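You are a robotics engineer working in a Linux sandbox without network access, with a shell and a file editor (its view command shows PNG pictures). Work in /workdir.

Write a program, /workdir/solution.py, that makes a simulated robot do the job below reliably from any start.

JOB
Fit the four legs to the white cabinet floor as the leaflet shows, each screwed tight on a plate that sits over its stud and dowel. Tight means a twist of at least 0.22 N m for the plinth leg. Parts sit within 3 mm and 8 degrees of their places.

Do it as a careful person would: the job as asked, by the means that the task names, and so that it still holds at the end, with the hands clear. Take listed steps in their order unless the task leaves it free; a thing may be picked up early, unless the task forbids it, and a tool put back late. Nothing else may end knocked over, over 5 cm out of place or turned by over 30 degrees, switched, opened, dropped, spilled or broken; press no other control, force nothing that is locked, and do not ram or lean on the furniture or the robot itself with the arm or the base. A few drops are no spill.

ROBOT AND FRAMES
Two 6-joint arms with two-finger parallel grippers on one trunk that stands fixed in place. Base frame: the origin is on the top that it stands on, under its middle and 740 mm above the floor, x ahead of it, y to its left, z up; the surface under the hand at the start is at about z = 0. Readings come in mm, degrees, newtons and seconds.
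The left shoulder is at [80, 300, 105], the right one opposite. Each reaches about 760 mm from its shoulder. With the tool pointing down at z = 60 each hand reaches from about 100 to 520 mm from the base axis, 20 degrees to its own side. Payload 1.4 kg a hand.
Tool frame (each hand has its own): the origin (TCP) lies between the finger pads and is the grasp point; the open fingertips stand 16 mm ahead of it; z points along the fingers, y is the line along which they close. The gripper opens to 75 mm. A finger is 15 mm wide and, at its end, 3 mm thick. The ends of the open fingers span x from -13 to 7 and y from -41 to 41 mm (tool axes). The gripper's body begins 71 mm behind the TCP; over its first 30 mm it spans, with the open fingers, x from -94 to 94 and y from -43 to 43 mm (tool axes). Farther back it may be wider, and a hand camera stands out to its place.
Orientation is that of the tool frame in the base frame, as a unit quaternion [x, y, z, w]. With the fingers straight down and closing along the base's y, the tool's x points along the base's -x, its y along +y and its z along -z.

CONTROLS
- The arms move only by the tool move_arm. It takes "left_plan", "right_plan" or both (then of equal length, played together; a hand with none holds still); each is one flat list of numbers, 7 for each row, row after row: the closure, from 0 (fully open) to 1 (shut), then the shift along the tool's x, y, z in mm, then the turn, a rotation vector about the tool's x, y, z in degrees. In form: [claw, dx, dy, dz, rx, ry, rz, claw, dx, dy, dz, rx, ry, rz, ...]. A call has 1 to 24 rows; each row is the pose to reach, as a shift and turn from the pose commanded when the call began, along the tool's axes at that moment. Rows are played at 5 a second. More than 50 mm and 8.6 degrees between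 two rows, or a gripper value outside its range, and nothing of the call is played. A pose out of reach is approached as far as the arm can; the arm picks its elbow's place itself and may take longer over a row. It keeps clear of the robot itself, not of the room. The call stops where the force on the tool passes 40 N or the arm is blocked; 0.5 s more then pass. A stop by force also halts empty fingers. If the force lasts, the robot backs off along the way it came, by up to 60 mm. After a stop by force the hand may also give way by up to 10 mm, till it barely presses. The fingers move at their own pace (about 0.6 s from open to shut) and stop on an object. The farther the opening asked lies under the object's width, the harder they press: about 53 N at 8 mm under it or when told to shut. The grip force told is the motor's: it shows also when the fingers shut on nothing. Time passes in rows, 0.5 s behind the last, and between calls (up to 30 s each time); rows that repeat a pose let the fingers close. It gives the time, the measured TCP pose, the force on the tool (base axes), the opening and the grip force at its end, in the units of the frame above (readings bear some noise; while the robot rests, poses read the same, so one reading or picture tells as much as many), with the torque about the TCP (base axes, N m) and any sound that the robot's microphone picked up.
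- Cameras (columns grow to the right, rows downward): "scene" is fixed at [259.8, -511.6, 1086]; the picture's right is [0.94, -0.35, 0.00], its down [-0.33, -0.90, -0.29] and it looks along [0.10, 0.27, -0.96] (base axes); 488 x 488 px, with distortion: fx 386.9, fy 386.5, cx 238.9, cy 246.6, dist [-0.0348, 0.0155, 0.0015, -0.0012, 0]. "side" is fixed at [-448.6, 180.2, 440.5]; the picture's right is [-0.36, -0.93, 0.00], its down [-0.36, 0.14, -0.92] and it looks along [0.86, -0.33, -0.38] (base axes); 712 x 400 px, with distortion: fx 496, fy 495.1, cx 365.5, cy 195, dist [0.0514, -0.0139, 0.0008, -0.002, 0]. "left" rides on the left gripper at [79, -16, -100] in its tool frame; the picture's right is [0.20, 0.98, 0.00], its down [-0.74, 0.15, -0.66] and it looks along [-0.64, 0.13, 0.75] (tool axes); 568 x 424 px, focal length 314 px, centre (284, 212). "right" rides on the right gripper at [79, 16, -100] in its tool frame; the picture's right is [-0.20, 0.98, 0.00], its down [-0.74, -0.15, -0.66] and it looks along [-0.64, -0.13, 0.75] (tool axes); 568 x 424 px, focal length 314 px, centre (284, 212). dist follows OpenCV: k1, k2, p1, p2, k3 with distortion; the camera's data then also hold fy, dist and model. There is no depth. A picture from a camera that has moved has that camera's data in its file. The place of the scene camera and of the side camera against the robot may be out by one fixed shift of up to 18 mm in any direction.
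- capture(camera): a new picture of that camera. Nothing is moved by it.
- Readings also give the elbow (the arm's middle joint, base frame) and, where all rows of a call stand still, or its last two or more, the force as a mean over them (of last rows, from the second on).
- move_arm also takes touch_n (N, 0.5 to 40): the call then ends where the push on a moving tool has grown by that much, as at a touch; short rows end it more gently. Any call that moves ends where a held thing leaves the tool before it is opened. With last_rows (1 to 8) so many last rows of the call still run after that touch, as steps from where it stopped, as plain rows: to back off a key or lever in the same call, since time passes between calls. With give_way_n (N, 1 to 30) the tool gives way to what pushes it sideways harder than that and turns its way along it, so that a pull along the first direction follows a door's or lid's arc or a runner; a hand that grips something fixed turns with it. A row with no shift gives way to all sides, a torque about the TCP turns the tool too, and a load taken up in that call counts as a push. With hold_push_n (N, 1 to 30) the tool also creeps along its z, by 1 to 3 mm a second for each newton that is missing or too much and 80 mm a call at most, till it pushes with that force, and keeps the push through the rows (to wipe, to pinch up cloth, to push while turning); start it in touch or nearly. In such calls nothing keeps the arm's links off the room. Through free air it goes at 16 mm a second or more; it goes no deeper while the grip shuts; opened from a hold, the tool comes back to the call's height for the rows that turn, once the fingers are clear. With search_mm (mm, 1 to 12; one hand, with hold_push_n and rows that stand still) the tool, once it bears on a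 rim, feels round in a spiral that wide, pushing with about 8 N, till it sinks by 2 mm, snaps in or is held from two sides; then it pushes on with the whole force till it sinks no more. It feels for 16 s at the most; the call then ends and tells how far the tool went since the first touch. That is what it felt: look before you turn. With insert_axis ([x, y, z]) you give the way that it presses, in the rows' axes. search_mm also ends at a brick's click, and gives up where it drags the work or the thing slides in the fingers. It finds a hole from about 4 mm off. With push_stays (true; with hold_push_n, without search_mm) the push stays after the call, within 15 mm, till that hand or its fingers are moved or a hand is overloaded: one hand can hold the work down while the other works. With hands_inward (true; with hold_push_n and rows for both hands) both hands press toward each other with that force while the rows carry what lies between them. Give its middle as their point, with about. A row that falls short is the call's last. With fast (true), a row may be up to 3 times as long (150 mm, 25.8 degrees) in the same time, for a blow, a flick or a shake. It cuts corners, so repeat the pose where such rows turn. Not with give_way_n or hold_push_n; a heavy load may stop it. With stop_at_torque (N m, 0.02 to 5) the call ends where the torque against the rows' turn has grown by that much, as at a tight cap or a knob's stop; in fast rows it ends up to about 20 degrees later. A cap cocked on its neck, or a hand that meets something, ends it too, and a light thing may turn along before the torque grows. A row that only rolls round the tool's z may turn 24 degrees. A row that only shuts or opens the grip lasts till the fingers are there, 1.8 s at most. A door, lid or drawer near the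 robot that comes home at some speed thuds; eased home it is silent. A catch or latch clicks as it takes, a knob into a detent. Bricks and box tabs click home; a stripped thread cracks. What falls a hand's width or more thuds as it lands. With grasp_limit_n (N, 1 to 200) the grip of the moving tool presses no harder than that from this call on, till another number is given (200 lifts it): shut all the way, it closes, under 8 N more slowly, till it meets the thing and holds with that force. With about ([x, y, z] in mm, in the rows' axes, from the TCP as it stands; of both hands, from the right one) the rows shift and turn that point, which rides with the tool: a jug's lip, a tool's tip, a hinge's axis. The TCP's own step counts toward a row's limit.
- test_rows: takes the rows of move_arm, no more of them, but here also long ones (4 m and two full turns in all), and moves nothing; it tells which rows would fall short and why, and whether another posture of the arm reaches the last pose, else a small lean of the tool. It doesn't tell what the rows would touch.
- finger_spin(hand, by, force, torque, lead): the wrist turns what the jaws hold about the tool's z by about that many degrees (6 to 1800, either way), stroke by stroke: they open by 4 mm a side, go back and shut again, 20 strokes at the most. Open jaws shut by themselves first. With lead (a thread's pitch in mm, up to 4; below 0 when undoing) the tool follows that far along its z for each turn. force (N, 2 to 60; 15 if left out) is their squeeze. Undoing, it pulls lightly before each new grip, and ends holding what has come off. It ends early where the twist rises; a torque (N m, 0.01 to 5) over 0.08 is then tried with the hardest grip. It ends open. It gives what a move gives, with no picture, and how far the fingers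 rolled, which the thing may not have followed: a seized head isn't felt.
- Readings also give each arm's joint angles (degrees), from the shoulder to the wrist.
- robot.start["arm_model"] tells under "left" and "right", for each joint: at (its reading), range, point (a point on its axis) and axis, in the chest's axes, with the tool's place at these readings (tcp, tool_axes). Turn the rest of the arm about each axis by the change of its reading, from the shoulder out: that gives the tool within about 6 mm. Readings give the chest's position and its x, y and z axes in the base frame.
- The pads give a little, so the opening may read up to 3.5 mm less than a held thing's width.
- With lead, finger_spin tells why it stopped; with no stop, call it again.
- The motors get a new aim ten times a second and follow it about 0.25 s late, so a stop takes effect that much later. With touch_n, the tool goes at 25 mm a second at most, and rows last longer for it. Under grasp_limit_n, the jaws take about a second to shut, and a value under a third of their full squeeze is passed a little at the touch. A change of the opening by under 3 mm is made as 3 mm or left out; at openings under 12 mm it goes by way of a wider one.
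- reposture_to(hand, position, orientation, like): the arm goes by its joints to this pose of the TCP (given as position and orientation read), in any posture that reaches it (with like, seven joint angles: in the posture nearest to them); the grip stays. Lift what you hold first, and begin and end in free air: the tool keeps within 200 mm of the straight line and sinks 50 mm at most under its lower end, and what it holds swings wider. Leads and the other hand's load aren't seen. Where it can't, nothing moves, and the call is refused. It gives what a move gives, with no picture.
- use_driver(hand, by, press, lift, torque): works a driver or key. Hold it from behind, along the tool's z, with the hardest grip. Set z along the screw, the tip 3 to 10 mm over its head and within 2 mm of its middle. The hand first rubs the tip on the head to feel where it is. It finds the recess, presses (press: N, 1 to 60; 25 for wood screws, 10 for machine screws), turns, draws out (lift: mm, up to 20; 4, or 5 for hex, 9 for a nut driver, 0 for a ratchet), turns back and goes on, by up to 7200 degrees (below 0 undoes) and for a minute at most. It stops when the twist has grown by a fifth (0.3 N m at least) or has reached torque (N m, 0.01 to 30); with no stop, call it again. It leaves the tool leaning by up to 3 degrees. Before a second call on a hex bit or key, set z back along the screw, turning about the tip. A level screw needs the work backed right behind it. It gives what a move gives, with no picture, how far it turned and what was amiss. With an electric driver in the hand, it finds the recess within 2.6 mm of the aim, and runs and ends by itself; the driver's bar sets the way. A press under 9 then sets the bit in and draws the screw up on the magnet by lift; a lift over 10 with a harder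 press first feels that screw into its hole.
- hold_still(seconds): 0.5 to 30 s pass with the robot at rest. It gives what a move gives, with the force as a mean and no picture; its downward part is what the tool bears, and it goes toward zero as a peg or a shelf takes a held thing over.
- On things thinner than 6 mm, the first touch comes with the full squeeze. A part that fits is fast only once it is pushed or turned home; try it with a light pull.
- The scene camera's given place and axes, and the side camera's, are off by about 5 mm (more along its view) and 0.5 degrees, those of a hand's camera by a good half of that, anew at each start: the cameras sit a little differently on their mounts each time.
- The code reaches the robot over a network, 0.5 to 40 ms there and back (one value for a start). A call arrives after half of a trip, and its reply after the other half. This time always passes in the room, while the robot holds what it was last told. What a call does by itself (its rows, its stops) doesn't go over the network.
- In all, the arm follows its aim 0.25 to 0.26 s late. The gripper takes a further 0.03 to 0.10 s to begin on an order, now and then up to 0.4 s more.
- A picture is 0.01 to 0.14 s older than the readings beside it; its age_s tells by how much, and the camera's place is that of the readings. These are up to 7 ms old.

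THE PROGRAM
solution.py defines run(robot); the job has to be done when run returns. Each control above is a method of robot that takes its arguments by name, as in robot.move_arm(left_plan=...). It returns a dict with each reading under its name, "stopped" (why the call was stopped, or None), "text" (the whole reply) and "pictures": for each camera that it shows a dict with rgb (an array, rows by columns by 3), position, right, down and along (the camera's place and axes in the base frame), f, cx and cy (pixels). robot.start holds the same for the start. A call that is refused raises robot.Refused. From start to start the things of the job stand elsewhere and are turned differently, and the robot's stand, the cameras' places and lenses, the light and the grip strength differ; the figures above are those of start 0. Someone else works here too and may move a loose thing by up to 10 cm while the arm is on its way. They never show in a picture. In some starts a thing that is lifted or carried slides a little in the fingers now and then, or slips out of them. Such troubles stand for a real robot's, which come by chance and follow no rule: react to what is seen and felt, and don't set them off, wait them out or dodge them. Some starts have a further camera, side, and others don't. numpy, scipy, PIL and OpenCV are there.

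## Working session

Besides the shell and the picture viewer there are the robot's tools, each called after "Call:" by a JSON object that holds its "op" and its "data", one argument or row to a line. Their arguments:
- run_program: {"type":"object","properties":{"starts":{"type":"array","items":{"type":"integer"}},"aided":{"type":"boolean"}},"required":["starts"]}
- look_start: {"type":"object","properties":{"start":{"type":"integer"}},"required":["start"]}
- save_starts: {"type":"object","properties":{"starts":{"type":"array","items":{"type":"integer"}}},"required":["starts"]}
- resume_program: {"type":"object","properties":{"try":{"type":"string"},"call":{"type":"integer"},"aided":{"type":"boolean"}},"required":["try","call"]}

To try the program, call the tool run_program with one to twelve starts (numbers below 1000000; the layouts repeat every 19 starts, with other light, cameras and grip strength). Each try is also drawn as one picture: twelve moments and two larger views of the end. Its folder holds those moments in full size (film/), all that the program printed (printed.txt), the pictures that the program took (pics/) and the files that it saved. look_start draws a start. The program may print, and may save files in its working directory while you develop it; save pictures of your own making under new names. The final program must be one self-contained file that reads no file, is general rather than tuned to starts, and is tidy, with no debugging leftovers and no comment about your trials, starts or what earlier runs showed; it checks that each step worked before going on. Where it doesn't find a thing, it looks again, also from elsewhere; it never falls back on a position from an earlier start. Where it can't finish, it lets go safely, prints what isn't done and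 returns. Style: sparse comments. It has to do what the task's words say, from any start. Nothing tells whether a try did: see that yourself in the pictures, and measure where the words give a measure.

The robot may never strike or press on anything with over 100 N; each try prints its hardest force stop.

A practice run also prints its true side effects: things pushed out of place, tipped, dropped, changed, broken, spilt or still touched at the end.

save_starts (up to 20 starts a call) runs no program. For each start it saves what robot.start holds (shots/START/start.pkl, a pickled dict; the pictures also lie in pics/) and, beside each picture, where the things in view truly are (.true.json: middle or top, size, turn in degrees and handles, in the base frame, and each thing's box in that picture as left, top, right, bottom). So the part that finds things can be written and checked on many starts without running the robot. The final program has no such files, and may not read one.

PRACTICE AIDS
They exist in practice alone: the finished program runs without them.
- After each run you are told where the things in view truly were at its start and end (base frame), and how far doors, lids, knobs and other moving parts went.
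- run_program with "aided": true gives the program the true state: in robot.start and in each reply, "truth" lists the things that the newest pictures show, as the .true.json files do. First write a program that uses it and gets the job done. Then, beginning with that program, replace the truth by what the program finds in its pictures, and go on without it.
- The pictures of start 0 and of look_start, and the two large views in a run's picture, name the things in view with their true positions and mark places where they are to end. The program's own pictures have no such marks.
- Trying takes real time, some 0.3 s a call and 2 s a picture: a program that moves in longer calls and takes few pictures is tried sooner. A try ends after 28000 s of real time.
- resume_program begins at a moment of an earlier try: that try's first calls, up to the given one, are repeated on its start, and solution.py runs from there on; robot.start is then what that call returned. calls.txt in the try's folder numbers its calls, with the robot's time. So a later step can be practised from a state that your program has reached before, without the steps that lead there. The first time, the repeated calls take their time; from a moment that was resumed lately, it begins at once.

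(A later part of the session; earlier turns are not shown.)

View /workdir/v/m0.png

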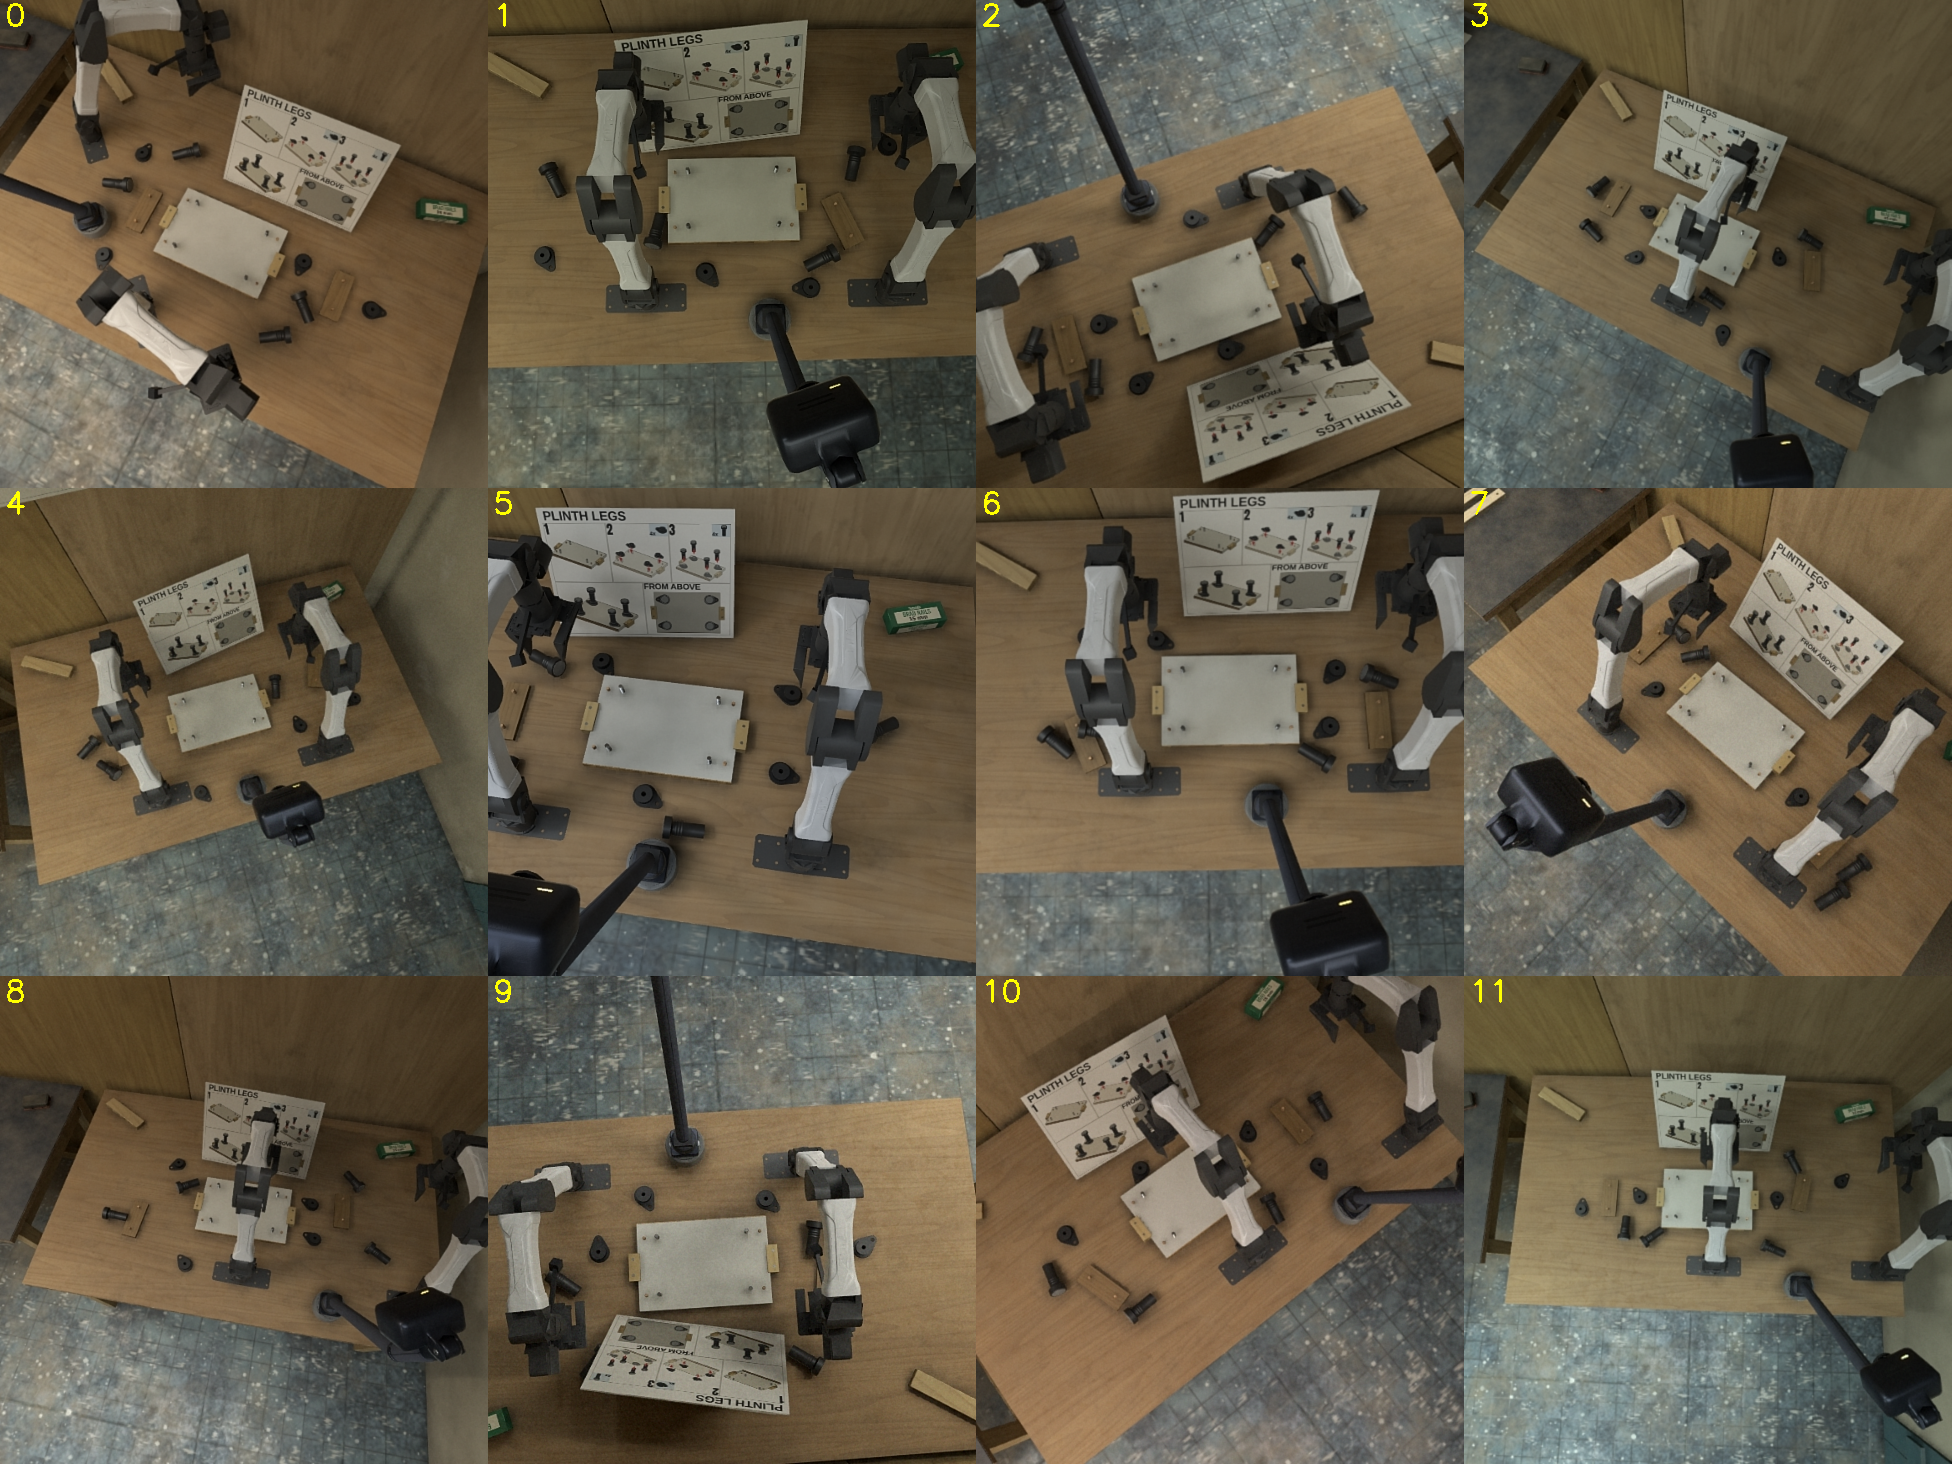

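View /workdir/v/m1.png

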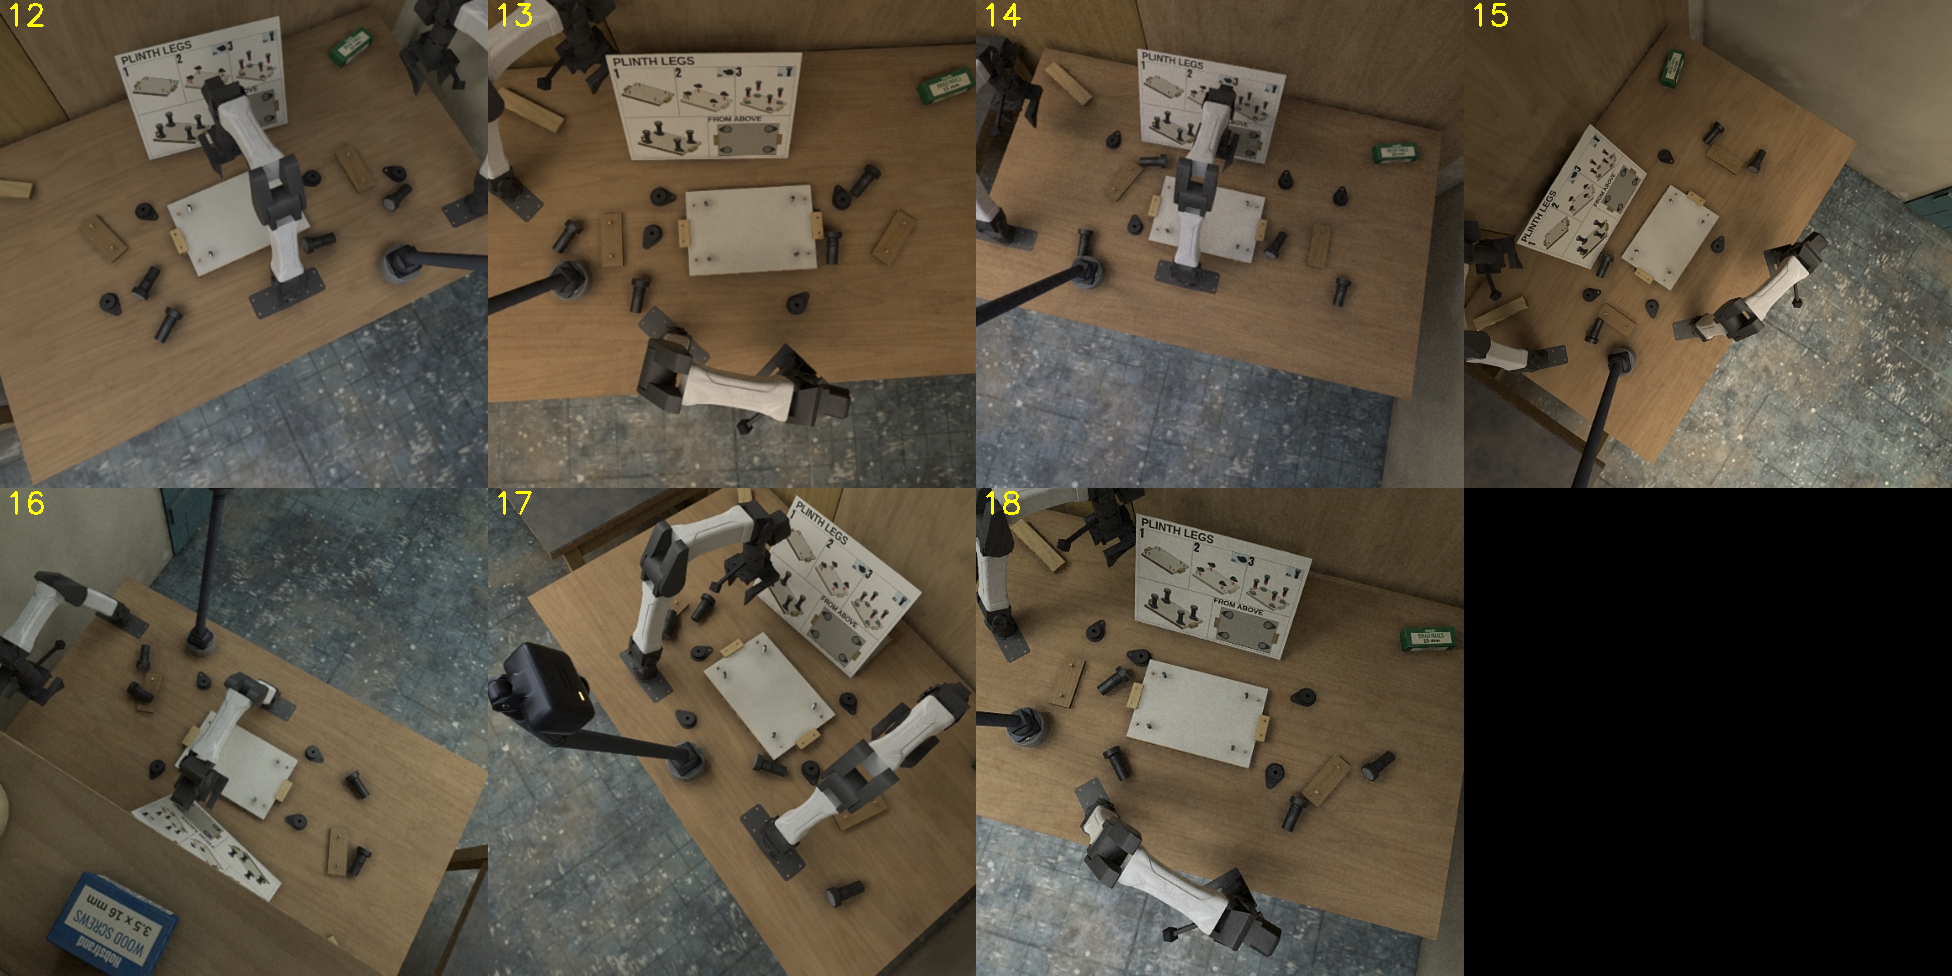

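```bash
cd /workdir; cat > k0.py <<'E'
import pickle,numpy as np
from scipy.spatial.transform import Rotation as Ro
np.set_printoptions(precision=3,suppress=True,linewidth=160)
def zero(m):
    # undo each joint
    P=np.array(m['point'],float);A=np.array(m['axis'],float);t=np.array(m['tcp'],float);X=np.array(m['tool_axes'],float)
    for j in range(7):
        if j==2: continue
        a=A[j]/np.linalg.norm(A[j]);R=Ro.from_rotvec(-a*np.radians(m['at'][j])).as_matrix()
        for k in range(j+1,7):
            P[k]=P[j]+R@(P[k]-P[j]);A[k]=R@A[k]
        t=P[j]+R@(t-P[j]);X=X@R.T
    return P,A,t,X
for h in ('left','right'):
    Z=[zero(pickle.load(open(f'shots/{i}/start.pkl','rb'))['arm_model'][h]) for i in range(19)]
    for k in range(4):
        a=np.array([z[k] for z in Z]); print(h,k); print(a.mean(0)); print('sd',a.std(0).max())
E
python3 k0.py
```

```text
left 0
[[ 60.    300.    -40.9  ]
 [ 80.001 299.969  -0.   ]
 [ 80.001 299.969  -0.   ]
 [ 79.969 299.987 264.03 ]
 [ 19.959 299.973 509.034]
 [-19.553 299.991 583.036]
 [ 19.967 264.686 583.044]]
sd 0.06000290108499383
left 1
[[ 0.  0. -1.]
 [-0.  1.  0.]
 [ 0.  0.  0.]
 [-0.  1. -0.]
 [-0.  1.  0.]
 [-1. -0. -0.]
 [-0.  1. -0.]]
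sd 8.717373209562318e-05
left 2
[ 63.961 133.681 583.047]
sd 0.07337253674429361
left 3
[[ 1.  0.  0.]
 [-0.  0.  1.]
 [ 0. -1.  0.]]
sd 0.00010478565114568278
right 0
[[  60.    -300.     -40.9  ]
 [  80.    -299.981   -0.   ]
 [  80.    -299.981   -0.   ]
 [  79.996 -299.969  264.031]
 [  19.992 -299.969  509.018]
 [ -19.52  -299.995  583.016]
 [  19.988 -264.682  583.006]]
sd 0.08882824960052704
right 1
[[ 0.  0.  1.]
 [ 0.  1.  0.]
 [ 0.  0.  0.]
 [ 0.  1. -0.]
 [ 0.  1. -0.]
 [ 1. -0. -0.]
 [-0.  1.  0.]]
sd 8.139820330970602e-05
right 2
[  63.978 -133.684  583.018]
sd 0.08678193078060364
right 3
[[ 1.  0. -0.]
 [-0. -0. -1.]
 [-0.  1.  0.]]
sd 0.00010829447695346377
```

Call:
{"op": "save_starts", "data": {
  "starts": [19,20,21,22,23,24,25,26,27,28,29,30,31,32,33,34,35,36,37,38]
}}

```text
shots/19: start.pkl, pics/000_scene.true.json, pics/000_right.true.json, pics/000_left.true.json, pics/000_side.true.json
shots/20: start.pkl, pics/000_scene.true.json, pics/000_right.true.json, pics/000_left.true.json, pics/000_side.true.json
shots/21: start.pkl, pics/000_scene.true.json, pics/000_right.true.json, pics/000_left.true.json, pics/000_side.true.json
shots/22: start.pkl, pics/000_scene.true.json, pics/000_right.true.json, pics/000_left.true.json, pics/000_side.true.json
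shots/23: start.pkl, pics/000_scene.true.json, pics/000_right.true.json, pics/000_left.true.json, pics/000_side.true.json
shots/24: start.pkl, pics/000_scene.true.json, pics/000_right.true.json, pics/000_left.true.json, pics/000_side.true.json
shots/25: start.pkl, pics/000_scene.true.json, pics/000_right.true.json, pics/000_left.true.json, pics/000_side.true.json
shots/26: start.pkl, pics/000_scene.true.json, pics/000_right.true.json, pics/000_left.true.json, pics/000_side.true.json
shots/27: start.pkl, pics/000_scene.true.json, pics/000_right.true.json, pics/000_left.true.json, pics/000_side.true.json
shots/28: start.pkl, pics/000_scene.true.json, pics/000_right.true.json, pics/000_left.true.json, pics/000_side.true.json
shots/29: start.pkl, pics/000_scene.true.json, pics/000_right.true.json, pics/000_left.true.json, pics/000_side.true.json
shots/30: start.pkl, pics/000_scene.true.json, pics/000_right.true.json, pics/000_left.true.json, pics/000_side.true.json
shots/31: start.pkl, pics/000_scene.true.json, pics/000_right.true.json, pics/000_left.true.json, pics/000_side.true.json
shots/32: start.pkl, pics/000_scene.true.json, pics/000_right.true.json, pics/000_left.true.json, pics/000_side.true.json
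shots/33: start.pkl, pics/000_scene.true.json, pics/000_right.true.json, pics/000_left.true.json, pics/000_side.true.json
shots/34: start.pkl, pics/000_scene.true.json, pics/000_right.true.json, pics/000_left.true.json, pics/000_side.true.json
shots/35: start.pkl, pics/000_scene.true.json, pics/000_right.true.json, pics/000_left.true.json, pics/000_side.true.json
shots/36: start.pkl, pics/000_scene.true.json, pics/000_right.true.json, pics/000_left.true.json, pics/000_side.true.json
shots/37: start.pkl, pics/000_scene.true.json, pics/000_right.true.json, pics/000_left.true.json, pics/000_side.true.json
shots/38: start.pkl, pics/000_scene.true.json, pics/000_right.true.json, pics/000_left.true.json, pics/000_side.true.json
```

```bash
cd /workdir; python3 -c "
import json,pickle,cv2,numpy as np
for i in [0,19,38,1,20,6,25,16,35]:
    s=pickle.load(open(f'shots/{i}/start.pkl','rb'))
    print('==',i,s['left_position'],s['right_position'],list(s['pictures']),s['pictures']['scene']['position'],s['pictures']['scene']['f'], s['pictures']['left']['rgb'].shape, s['pictures']['left']['f'])
    seen={}
    for c in s['pictures']:
        for t in json.load(open(f'shots/{i}/pics/000_{c}.true.json'))['things']:
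            seen[(t['name'],tuple(t['centre']))]=t
    print('   ',' | '.join(f\"{k[0]} {[int(x) for x in k[1]]} y{t['yaw']:.0f} t{t['tilt']}\" for k,t in sorted(seen.items())))
ims=[cv2.resize(cv2.imread(f'shots/{i}/pics/000_scene.png'),(390,390)) for i in range(19,39)]
cv2.imwrite(f'v/m0.png',np.vstack([np.hstack(ims[r*5:r*5+5]) for r in range(4)]))
"
```

```text
== 0 [396.3, 297.4, 113.9] [171.5, -536.6, 120.9] ['scene', 'right', 'left', 'side'] [ 259.8 -511.6 1086. ] 386.9 (424, 568, 3) 313.8
    leaflet [626, -73, 133] y-45 t0 | leg plate [-4, -117, 9] y-120 t0 | leg plate [206, 179, 9] y41 t0 | leg plate [532, -332, 9] y-137 t0 | leg plate [673, -525, 9] y-35 t0 | leg stand [150, -12, 13] y-44 t0 | leg stand [590, -449, 13] y-45 t0 | pine offcut [184, 481, 10] y-76 t0 | plinth leg [97, 93, 20] y78 t82 | plinth leg [329, 122, 20] y-103 t82 | plinth leg [383, -494, 20] y-122 t82 | plinth leg [486, -448, 20] y-160 t82
== 19 [396.4, 297.5, 113.9] [171.4, -536.6, 121.0] ['scene', 'right', 'left', 'side'] [ 333.6 -524.6 1088.2] 380.4 (424, 568, 3) 313.8
    leaflet [626, -73, 133] y-45 t0 | leg plate [-4, -117, 9] y-120 t0 | leg plate [206, 179, 9] y41 t0 | leg plate [532, -332, 9] y-137 t0 | leg plate [673, -525, 9] y-35 t0 | leg stand [150, -12, 13] y-44 t0 | leg stand [590, -449, 13] y-45 t0 | pine offcut [184, 481, 10] y-76 t0 | plinth leg [97, 93, 20] y78 t82 | plinth leg [329, 122, 20] y-103 t82 | plinth leg [383, -494, 20] y-122 t82 | plinth leg [486, -448, 20] y-160 t82
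== 38 [395.9, 297.5, 113.9] [171.3, -536.7, 120.8] ['scene', 'right', 'left', 'side'] [  28.9 -320.7 1068.6] 349.2 (424, 568, 3) 313.8
    leaflet [626, -73, 133] y-45 t0 | leg plate [-4, -117, 9] y-120 t0 | leg plate [206, 179, 9] y41 t0 | leg plate [532, -332, 9] y-137 t0 | leg plate [673, -525, 9] y-35 t0 | leg stand [150, -12, 13] y-44 t0 | leg stand [590, -449, 13] y-45 t0 | pine offcut [184, 481, 10] y-76 t0 | plinth leg [97, 93, 20] y78 t82 | plinth leg [329, 122, 20] y-103 t82 | plinth leg [383, -494, 20] y-122 t82 | plinth leg [486, -448, 20] y-160 t82
== 1 [398.0, 296.8, 117.1] [397.5, -297.4, 121.2] ['scene', 'right', 'left', 'side'] [ -29.5  121.8 1156.3] 463.1 (424, 568, 3) 313.8
    brad box [670, -480, 18] y-73 t0 | leaflet [557, 116, 133] y-84 t0 | leg plate [76, -96, 9] y90 t0 | leg plate [113, 146, 9] y-141 t0 | leg plate [163, 552, 9] y-148 t0 | leg plate [453, -330, 9] y28 t0 | leg stand [244, -198, 13] y-67 t0 | leg stand [328, 415, 13] y-67 t0 | plinth leg [144, -134, 20] y28 t82 | plinth leg [227, 272, 20] y58 t82 | plinth leg [364, 535, 20] y98 t82 | plinth leg [391, -235, 20] y-123 t82
== 20 [397.9, 296.8, 117.2] [397.4, -297.2, 121.1] ['scene', 'right', 'left', 'side'] [-193.1  182.2 1473.7] 605.6 (424, 568, 3) 313.8
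    brad box [670, -480, 18] y-73 t0 | leaflet [557, 116, 133] y-84 t0 | leg plate [76, -96, 9] y90 t0 | leg plate [113, 146, 9] y-141 t0 | leg plate [163, 552, 9] y-148 t0 | leg plate [453, -330, 9] y28 t0 | leg stand [244, -198, 13] y-67 t0 | leg stand [328, 415, 13] y-67 t0 | plinth leg [144, -134, 20] y28 t82 | plinth leg [227, 272, 20] y58 t82 | plinth leg [364, 535, 20] y98 t82 | plinth leg [391, -235, 20] y-123 t82
== 6 [395.8, 296.8, 113.4] [397.5, -297.0, 120.7] ['scene', 'right', 'left', 'side'] [  24.2  108.2 1125.4] 466.4 (424, 568, 3) 313.8
    brad box [620, -480, 18] y-73 t0 | leaflet [574, -19, 133] y-89 t0 | leg plate [180, -153, 9] y121 t0 | leg plate [322, -179, 9] y140 t0 | leg plate [408, 248, 9] y-111 t0 | leg plate [432, 426, 9] y-47 t0 | leg stand [157, 431, 13] y-67 t0 | leg stand [199, -282, 13] y-89 t0 | pine offcut [620, 660, 10] y-121 t0 | plinth leg [112, -122, 21] y74 t83 | plinth leg [153, 496, 20] y158 t82 | plinth leg [181, 398, 27] y-31 t73 | plinth leg [301, -288, 20] y-37 t82
== 25 [395.8, 296.9, 114.0] [397.8, -296.9, 121.0] ['scene', 'right', 'left', 'side'] [-131.9  235.  1445.1] 581.5 (424, 568, 3) 313.8
    brad box [620, -480, 18] y-73 t0 | leaflet [574, -19, 133] y-89 t0 | leg plate [180, -153, 9] y121 t0 | leg plate [322, -179, 9] y140 t0 | leg plate [408, 248, 9] y-111 t0 | leg plate [432, 426, 9] y-47 t0 | leg stand [157, 431, 13] y-67 t0 | leg stand [199, -282, 13] y-89 t0 | pine offcut [620, 660, 10] y-121 t0 | plinth leg [112, -122, 21] y74 t83 | plinth leg [153, 496, 20] y158 t82 | plinth leg [181, 398, 27] y-31 t73 | plinth leg [301, -288, 20] y-37 t82
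== 16 [396.5, 297.1, 113.4] [397.5, -296.8, 121.2] ['scene', 'right', 'left', 'side'] [ 617.3  519.3 1507.7] 480.7 (424, 568, 3) 313.8
    brad box [670, -230, 18] y-73 t0 | leaflet [602, 413, 133] y-102 t0 | leg plate [112, 79, 9] y-127 t0 | leg plate [146, 532, 9] y81 t0 | leg plate [365, 584, 9] y-74 t0 | leg plate [455, 118, 9] y4 t0 | leg stand [244, -49, 13] y-70 t0 | plinth leg [147, -137, 20] y139 t82 | plinth leg [167, 698, 20] y135 t82 | plinth leg [266, -66, 28] y-2 t96 | plinth leg [376, 806, 20] y73 t82
== 35 [396.5, 296.7, 114.2] [397.4, -296.9, 121.2] ['scene', 'right', 'left', 'side'] [ 180.4  451.7 1227.9] 382.8 (424, 568, 3) 313.8
    brad box [670, -230, 18] y-73 t0 | leaflet [602, 413, 133] y-102 t0 | leg plate [112, 79, 9] y-127 t0 | leg plate [146, 532, 9] y81 t0 | leg plate [365, 584, 9] y-74 t0 | leg plate [455, 118, 9] y4 t0 | leg stand [244, -49, 13] y-70 t0 | plinth leg [147, -137, 20] y139 t82 | plinth leg [167, 698, 20] y135 t82 | plinth leg [266, -66, 28] y-2 t96 | plinth leg [376, 806, 20] y73 t82
```

View /workdir/v/m0.png

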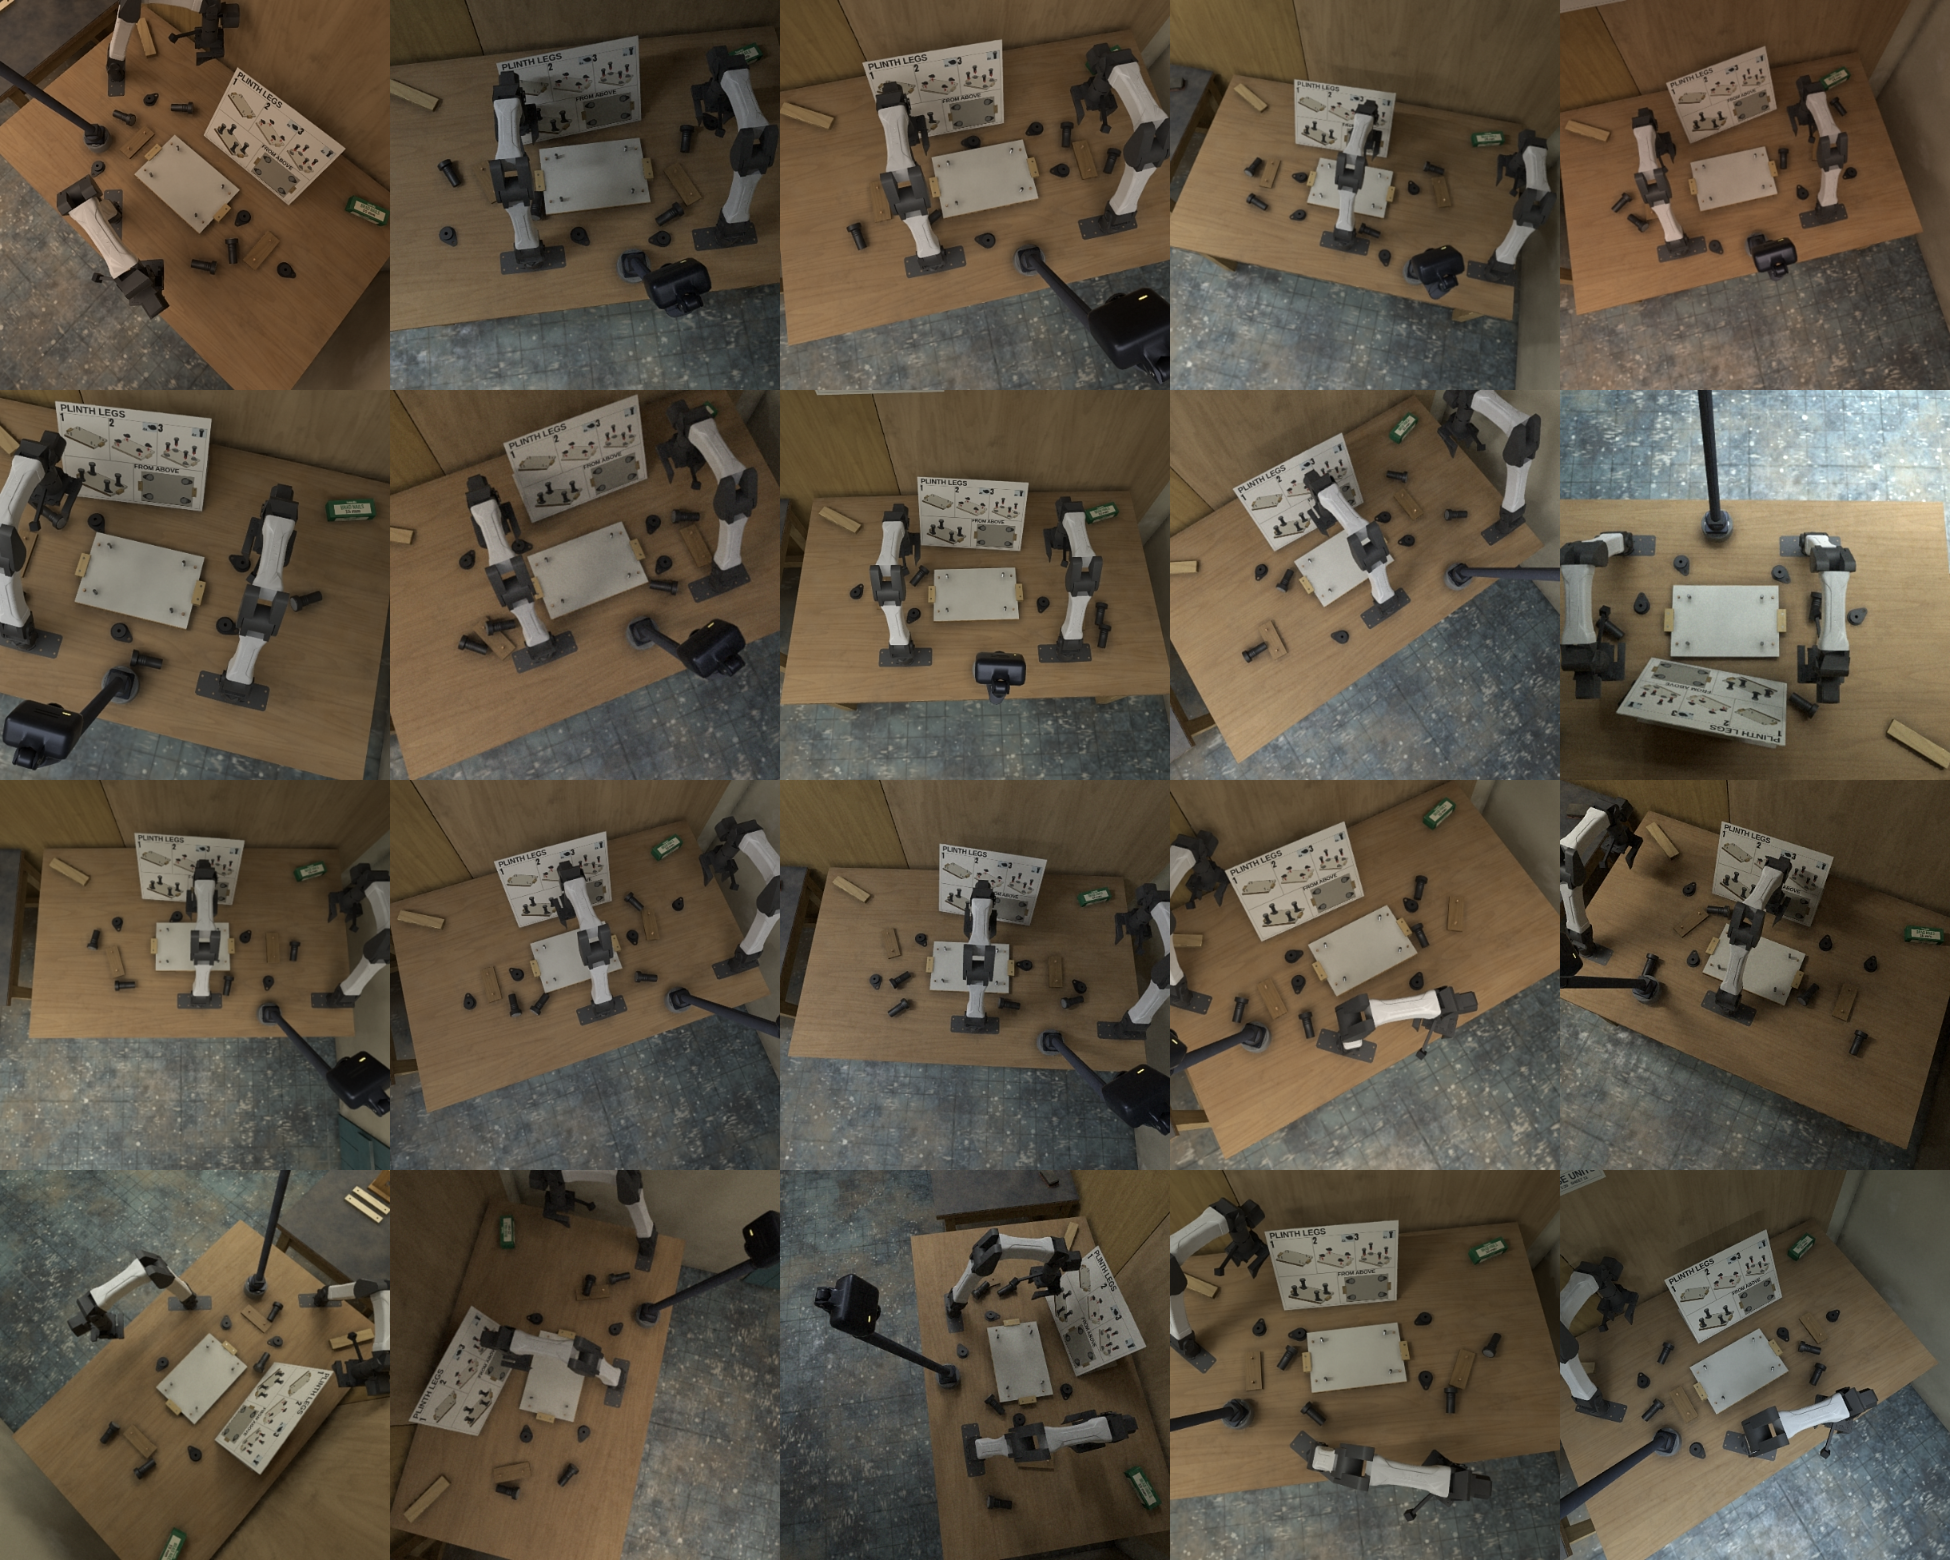

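```bash
cd /workdir; mkdir -p src exp; cat > src/kin0.py <<'E'
import math, time, pickle
import numpy as np, cv2
from scipy.spatial.transform import Rotation as Ro
np.set_printoptions(precision=2,suppress=True,linewidth=170)
D=math.pi/180
BASE={'left':np.array([60.,300,105]),'right':np.array([60.,-300,105])}
L1=264.03;L2=math.hypot(60,245);A2=math.atan2(60,245)
def Rx(a): c,s=math.cos(a),math.sin(a);return np.array([[1,0,0],[0,c,-s],[0,s,c]])
def Ry(a): c,s=math.cos(a),math.sin(a);return np.array([[c,0,s],[0,1,0],[-s,0,c]])
def Rz(a): c,s=math.cos(a),math.sin(a);return np.array([[c,-s,0],[s,c,0],[0,0,1]])
def T(R,p):
    M=np.eye(4);M[:3,:3]=R;M[:3,3]=p;return M
def inv(M): return T(M[:3,:3].T,-M[:3,:3].T@M[:3,3])
def rv(R): return Ro.from_matrix(R).as_rotvec()
def ex(v): return Ro.from_rotvec(v).as_matrix()
def qread(h,r):
    j=np.array(r[h+'_joint angles'])*D
    s=1 if h=='right' else -1
    return np.array([s*j[0],j[1],j[3],j[4],s*(j[5]-90*D),s*j[6]])
def fk(h,q):
    Z=Rz(q[0]);a=q[1];b=a+q[2]-A2;c=a+q[2]+q[3]
    W=BASE[h]+Z@np.array([20+L1*math.sin(a)+L2*math.sin(b)+74*math.sin(c),0,L1*math.cos(a)+L2*math.cos(b)+74*math.cos(c)])
    R=Z@Ry(c)@Rx(q[4])@Rz(q[5])
    return T(R,W+R@np.array([44,0,166.3]))
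LO=np.array([-148,-88,2,-88,-88,-118])*D;HI=np.array([148,118,175,88,88,118])*D
def ik(h,M,lim=True):
    R=M[:3,:3];W=M[:3,3]-R@np.array([44,0,166.3])-BASE[h]
    a1=math.atan2(W[1],W[0]);Q=Rz(-a1)@R;z=Q[:,2]
    c=math.atan2(z[0],z[2])%(2*math.pi);s=-math.asin(np.clip(z[1],-1,1))
    X=(Ry(c)@Rx(s)).T@Q;roll=math.atan2(X[1,0],X[0,0])
    r=math.hypot(W[0],W[1])-20-74*math.sin(c);zz=W[2]-74*math.cos(c)
    k=(r*r+zz*zz-L1*L1-L2*L2)/(2*L1*L2)
    if abs(k)>1: return None
    e=math.acos(k);a=math.atan2(r,zz)-math.atan2(L2*math.sin(e),L1+L2*math.cos(e))
    q=np.array([a1,a,e+A2,c-a-e-A2,s,roll])
    if lim and ((q<LO).any() or (q>HI).any()): return None
    return q
def pose(h,r): return T(Ro.from_quat(r[h+'_orientation']).as_matrix(),r[h+'_position'])
def down(p,yaw=0,tilt=0):
    "yaw: heading of -x tool; tilt: fingers lean toward the heading"
    return T(Rz(yaw*D)@Ry((180-tilt)*D),p)
LOG=[]
class Arm:
    def __init__(s,robot,h):
        s.r=robot;s.h=h;s.last=robot.start;s.cmd=pose(h,s.last);s.claw=0
    def rows(s,poses,**kw):
        for i in range(0,len(poses),24):
            I=inv(s.cmd);plan=[]
            for M in poses[i:i+24]:
                d=I@M;plan+=[s.claw]+list(d[:3,3])+list(rv(d[:3,:3])/D)
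            s.last=s.r.move_arm(**{s.h+'_plan':[float(x) for x in plan]},**kw)
            s.cmd=poses[i:i+24][-1]
            if s.last['stopped']: print('STOP',s.last['text']);break
        return s.last
    def line(s,M,step=30,ang=7,hold=0,**kw):
        A=s.cmd;w=rv(A[:3,:3].T@M[:3,:3]);d=M[:3,3]-A[:3,3]
        n=max(1,math.ceil(np.linalg.norm(d)/step),math.ceil(np.linalg.norm(w)/D/ang))
        return s.rows([T(A[:3,:3]@ex(w*k/n),A[:3,3]+d*k/n) for k in range(1,n+1)]+[M]*hold,**kw)
    def joint(s,q1,hold=0):
        q0=ik(s.h,s.cmd,False)
        if np.ndim(q1)==2: q1=ik(s.h,q1); assert q1 is not None
        n=1
        while True:
            P=[fk(s.h,q0+(q1-q0)*k/n) for k in range(n+1)]
            if all(np.linalg.norm(a[:3,3]-b[:3,3])<45 and np.linalg.norm(rv(a[:3,:3].T@b[:3,:3]))<8*D for a,b in zip(P,P[1:])): break
            n+=1
        return s.rows(P[1:]+[P[-1]]*hold)
    def err(s):
        M=pose(s.h,s.last);return np.r_[M[:3,3]-s.cmd[:3,3],rv(M[:3,:3]@s.cmd[:3,:3].T)/D]
    def shot(s,name,cam=None):
        cam=cam or s.h
        r=s.r.capture(camera=cam);p=r['pictures'][cam]
        LOG.append(dict(name=name,cam=cam,h=s.h,pic=dict(p),r={k:v for k,v in s.last.items() if k!='pictures'},rc={k:v for k,v in r.items() if k!='pictures'},cmd=s.cmd.copy()))
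        return p
def dump(): pickle.dump(LOG,open('log.pkl','wb'))
E
cat > exp/e1.py <<'E'
def run(robot):
    L=Arm(robot,'left');R=Arm(robot,'right')
    for a in (L,R):
        print(np.abs(fk(a.h,qread(a.h,robot.start))-a.cmd).max(), (ik(a.h,a.cmd)-qread(a.h,robot.start))/D)
    t=time.time();r=L.line(down([330,297,150]));print(time.time()-t,r.keys(),r['pictures'].keys(),r['text'],L.err())
    t=time.time();r=robot.capture(camera='left');print(time.time()-t,r.keys(),r['text'])
    t=time.time();r=robot.hold_still(seconds=1);print(time.time()-t,r.keys(),r['text'])
    def go(a,M,name):
        t=time.time();a.joint(M,hold=1);t1=time.time();a.shot(name);print(name,a.err(),(qread(a.h,a.last)-ik(a.h,a.cmd,False))/D,a.last[a.h+'_ft_force'],a.last['t'],t1-t,time.time()-t1)
    go(L,down([290,120,140],-40),'board1')
    go(L,down([290,60,140],-60),'board2')
    go(L,down([250,110,80],-60),'stud1')
    go(L,down([250,110,80],-120),'stud2')
    go(L,down([286,444,100],30),'plate1')
    go(L,down([286,444,45],30),'plate2')
    go(L,down([286,444,45],90),'plate3')
    go(L,down([286,444,45],-30),'plate4')
    go(L,down([260,310,120],0),'leg1')
    go(L,down([260,310,75],0),'leg2')
    go(L,down([260,310,75],70),'leg3')
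    go(L,down([260,310,75],-70),'leg4')
    go(L,down([370,340,70],0),'stand')
    go(L,down([330,200,170],-60,20),'up')
    go(R,down([300,-80,130],0),'r1')
    go(L,down([300,130,130],-90,40),'grip1')
    go(R,down([300,-80,130],90),'r2');L.shot('grip2')
    go(R,down([300,-80,130],-60),'r3');L.shot('grip3')
    L.shot('scene','scene');L.shot('side','side')
    dump()
E
cat src/kin0.py exp/e1.py > solution.py; cat > exp/chk.py <<'E'
import sys; sys.path.insert(0,'src')
from kin0 import *
for h,M in [('left',down([330,297,150])),('left',down([290,120,140],-40)),('left',down([290,60,140],-60)),('left',down([250,110,80],-120)),('left',down([286,444,45],-30)),('left',down([260,310,75],70)),('left',down([330,200,170],-60,20)),('left',down([300,130,130],-90,40)),('right',down([300,-80,130],-60))]:
    q=ik(h,M);print(None if q is None else (q/D,np.abs(fk(h,q)-M).max()))
E
python3 exp/chk.py
```

```text
(array([-0.55,  9.37, 88.75, 81.88, -0.  , -0.55]), np.float64(6.1632958355795995e-19))
(array([-38.3 ,  14.15,  85.23,  80.62,   0.  ,   1.7 ]), np.float64(5.684341886080802e-14))
(array([-47.82,  23.49,  72.72,  83.79,   0.  ,  12.18]), np.float64(7.105427357601002e-14))
(array([-53.63,   3.41, 111.38,  65.21,   0.  ,  66.37]), np.float64(8.526512829121202e-14))
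(array([ 24.79,   7.03, 115.65,  57.33,   0.  ,  54.79]), np.float64(1.1368683772161603e-13))
(array([ 13.43, -10.08, 125.19,  64.89,  -0.  , -56.57]), np.float64(1.1368683772161603e-13))
(array([-18.27,  -2.52,  96.25,  71.08,  13.16,  39.97]), np.float64(2.842170943040401e-14))
(array([-21.97,  -7.7 , 113.82,  56.46,  36.59,  62.23]), np.float64(1.5403227035335015e-16))
(array([34.77, 10.2 , 92.32, 77.48,  0.  , 94.77]), np.float64(5.684341886080802e-14))
```

Call:
{"op": "run_program", "data": {
  "starts": [28],
  "aided": true
}}

```text
start 28: the program ran to its end; ended at 48 s after 43 calls; force stops 0; side effects: none; picture: runs/003_start28/film.png
truly, at the start (base frame, mm): leg plate middle [286.0, 444.0, 9.0], turned 125.0 degrees; leg plate middle [157.0, 206.0, 9.0], turned 47.0 degrees; leg plate middle [127.0, -110.0, 9.0], turned 24.0 degrees; leg plate middle [250.0, -234.0, 9.0], turned -176.0 degrees; plinth leg middle [260.0, 310.0, 20.0], turned -105.0 degrees; plinth leg middle [555.0, 265.0, 20.0], turned 149.0 degrees; plinth leg middle [332.0, -320.0, 20.0], turned -20.0 degrees; plinth leg middle [533.0, -248.0, 20.0], turned -135.0 degrees; leg stand middle [372.0, 338.0, 13.0], turned -97.0 degrees; leg stand middle [379.0, -372.0, 13.0], turned -68.0 degrees; leaflet middle [551.0, -6.0, 133.0], turned -100.0 degrees; brad box middle [670.0, -530.0, 18.0], turned -73.0 degrees; pine offcut middle [670.0, 610.0, 10.0], turned -121.0 degrees
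truly, at the end (base frame, mm): leg plate middle [286.0, 444.0, 9.0], turned 125.0 degrees; leg plate middle [157.0, 206.0, 9.0], turned 47.0 degrees; leg plate middle [127.0, -110.0, 9.0], turned 24.0 degrees; leg plate middle [250.0, -234.0, 9.0], turned -176.0 degrees; plinth leg middle [260.0, 310.0, 20.0], turned -105.0 degrees; plinth leg middle [555.0, 265.0, 20.0], turned 149.0 degrees; plinth leg middle [332.0, -320.0, 20.0], turned -20.0 degrees; plinth leg middle [533.0, -248.0, 20.0], turned -135.0 degrees; leg stand middle [372.0, 338.0, 13.0], turned -97.0 degrees; leaflet middle [551.0, -6.0, 133.0], turned -100.0 degrees; leg stand middle [379.0, -372.0, 13.0], turned -68.0 degrees
  0.25 -0.33  0.18  0.1   0.3 ] [1.1, -0.7, 1.1] 4.7 0.6354539394378662 0.3305966854095459
board2 [ 0.8   0.5   0.6  -0.16 -0.04  0.41] [ 0.22 -0.09 -0.02 -0.09  0.1  -0.18] [-1.2, 2.1, -0.9] 6.1 0.4706759452819824 0.4001882076263428
stud1 [ 0.7  -0.7   1.9   0.02  0.26  0.25] [ 0.1   0.37 -0.85  0.78  0.1  -0.2 ] [1.2, -2.3, 1.8] 7.5 0.45641660690307617 0.29284048080444336
stud2 [-0.2  -0.5  -0.3   0.45  0.13  0.26] [-0.17  0.49 -0.38  0.29 -0.1  -0.47] [1.1, 0.2, -1.1] 9.8 0.7772843837738037 0.34465694427490234
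plate1 [ 0.8  -0.6   0.9   0.08  0.14 -0.34] [-0.35  0.17 -0.34  0.27 -0.2  -0.05] [-1.2, 0.1, -0.5] 14.4 1.5241694450378418 0.5227921009063721
plate2 [ 0.6   1.4   2.7   0.28 -0.16 -0.09] [ 0.05 -0.11 -0.49  0.3  -0.2   0.25] [0.4, -0.3, 0.5] 15.6 0.40854477882385254 0.2699596881866455
plate3 [ 0.8  -0.1  -1.5  -0.08  0.08 -0.4 ] [-0.06  0.43 -0.12 -0.12  0.    0.34] [2.4, 0.5, -0.2] 18.0 0.8325488567352295 0.32297444343566895
plate4 [ 0.6   0.5  -0.2   0.03  0.11  0.45] [ 0.01  0.27 -0.25 -0.03 -0.1  -0.29] [0.6, 1.2, 0.1] 22.0 1.5110595226287842 0.4712789058685303
leg1 [-2.9  -1.   -2.8  -0.23  0.   -0.34] [-0.15 -0.63  1.22 -0.59  0.2   0.15] [-1.3, 0.4, -1.4] 23.6 0.637305736541748 0.298321008682251
leg2 [-1.6  -0.8   1.1  -0.11 -0.46 -0.34] [-0.15 -0.82  0.48  0.04  0.1   0.15] [2.5, 1.2, -0.3] 24.8 0.4356355667114258 0.2982475757598877
leg3 [ 0.5   0.3   0.4   0.16 -0.03 -0.2 ] [-0.03  0.18 -0.19  0.11 -0.1   0.17] [4.4, -0.6, 1.3] 27.4 0.9673454761505127 0.46512794494628906
leg4 [ 0.7   1.7  -0.   -0.04 -0.25  0.36] [ 0.49 -0.16  0.11 -0.25 -0.    0.09] [-1.1, 0.2, -0.3] 31.8 1.7148447036743164 0.35832691192626953
stand [ 0.8  -1.8   0.9   0.34 -0.34 -0.46] [-0.45 -0.23 -0.01 -0.16 -0.2  -0.05] [-8.0, -0.5, -2.3] 34.3 1.0317835807800293 0.45154428482055664
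up [ 1.5  -0.   -2.    0.19 -0.03  0.23] [-0.03  0.22  0.25 -0.58 -0.16 -0.27] [0.8, -0.4, 0.7] 36.7 0.8652188777923584 0.3453028202056885
r1 [-0.5   0.5  -1.1  -0.    0.34  0.34] [ 0.04  0.34 -0.12  0.08 -0.2  -0.26] [1.0, 0.7, 0.3] 38.7 0.7895510196685791 0.3341684341430664
grip1 [-1.1   0.3  -0.6   0.39  0.34  0.22] [-0.23 -0.1   0.08  0.04 -0.39 -0.53] [1.4, 0.5, -0.3] 40.5 0.6416323184967041 0.4390873908996582
r2 [ 1.   -0.2  -0.8  -0.    0.   -0.16] [-0.13  0.12  0.01 -0.12  0.   -0.03] [1.1, 2.1, 1.5] 43.7 1.1808903217315674 0.35378551483154297
r3 [ 0.5   0.3  -1.3   0.02  0.26  0.25] [-0.07  0.4  -0.22  0.02 -0.1  -0.27] [1.7, 1.5, -0.3] 48.3 1.688185214996338 0.4761369228363037
```

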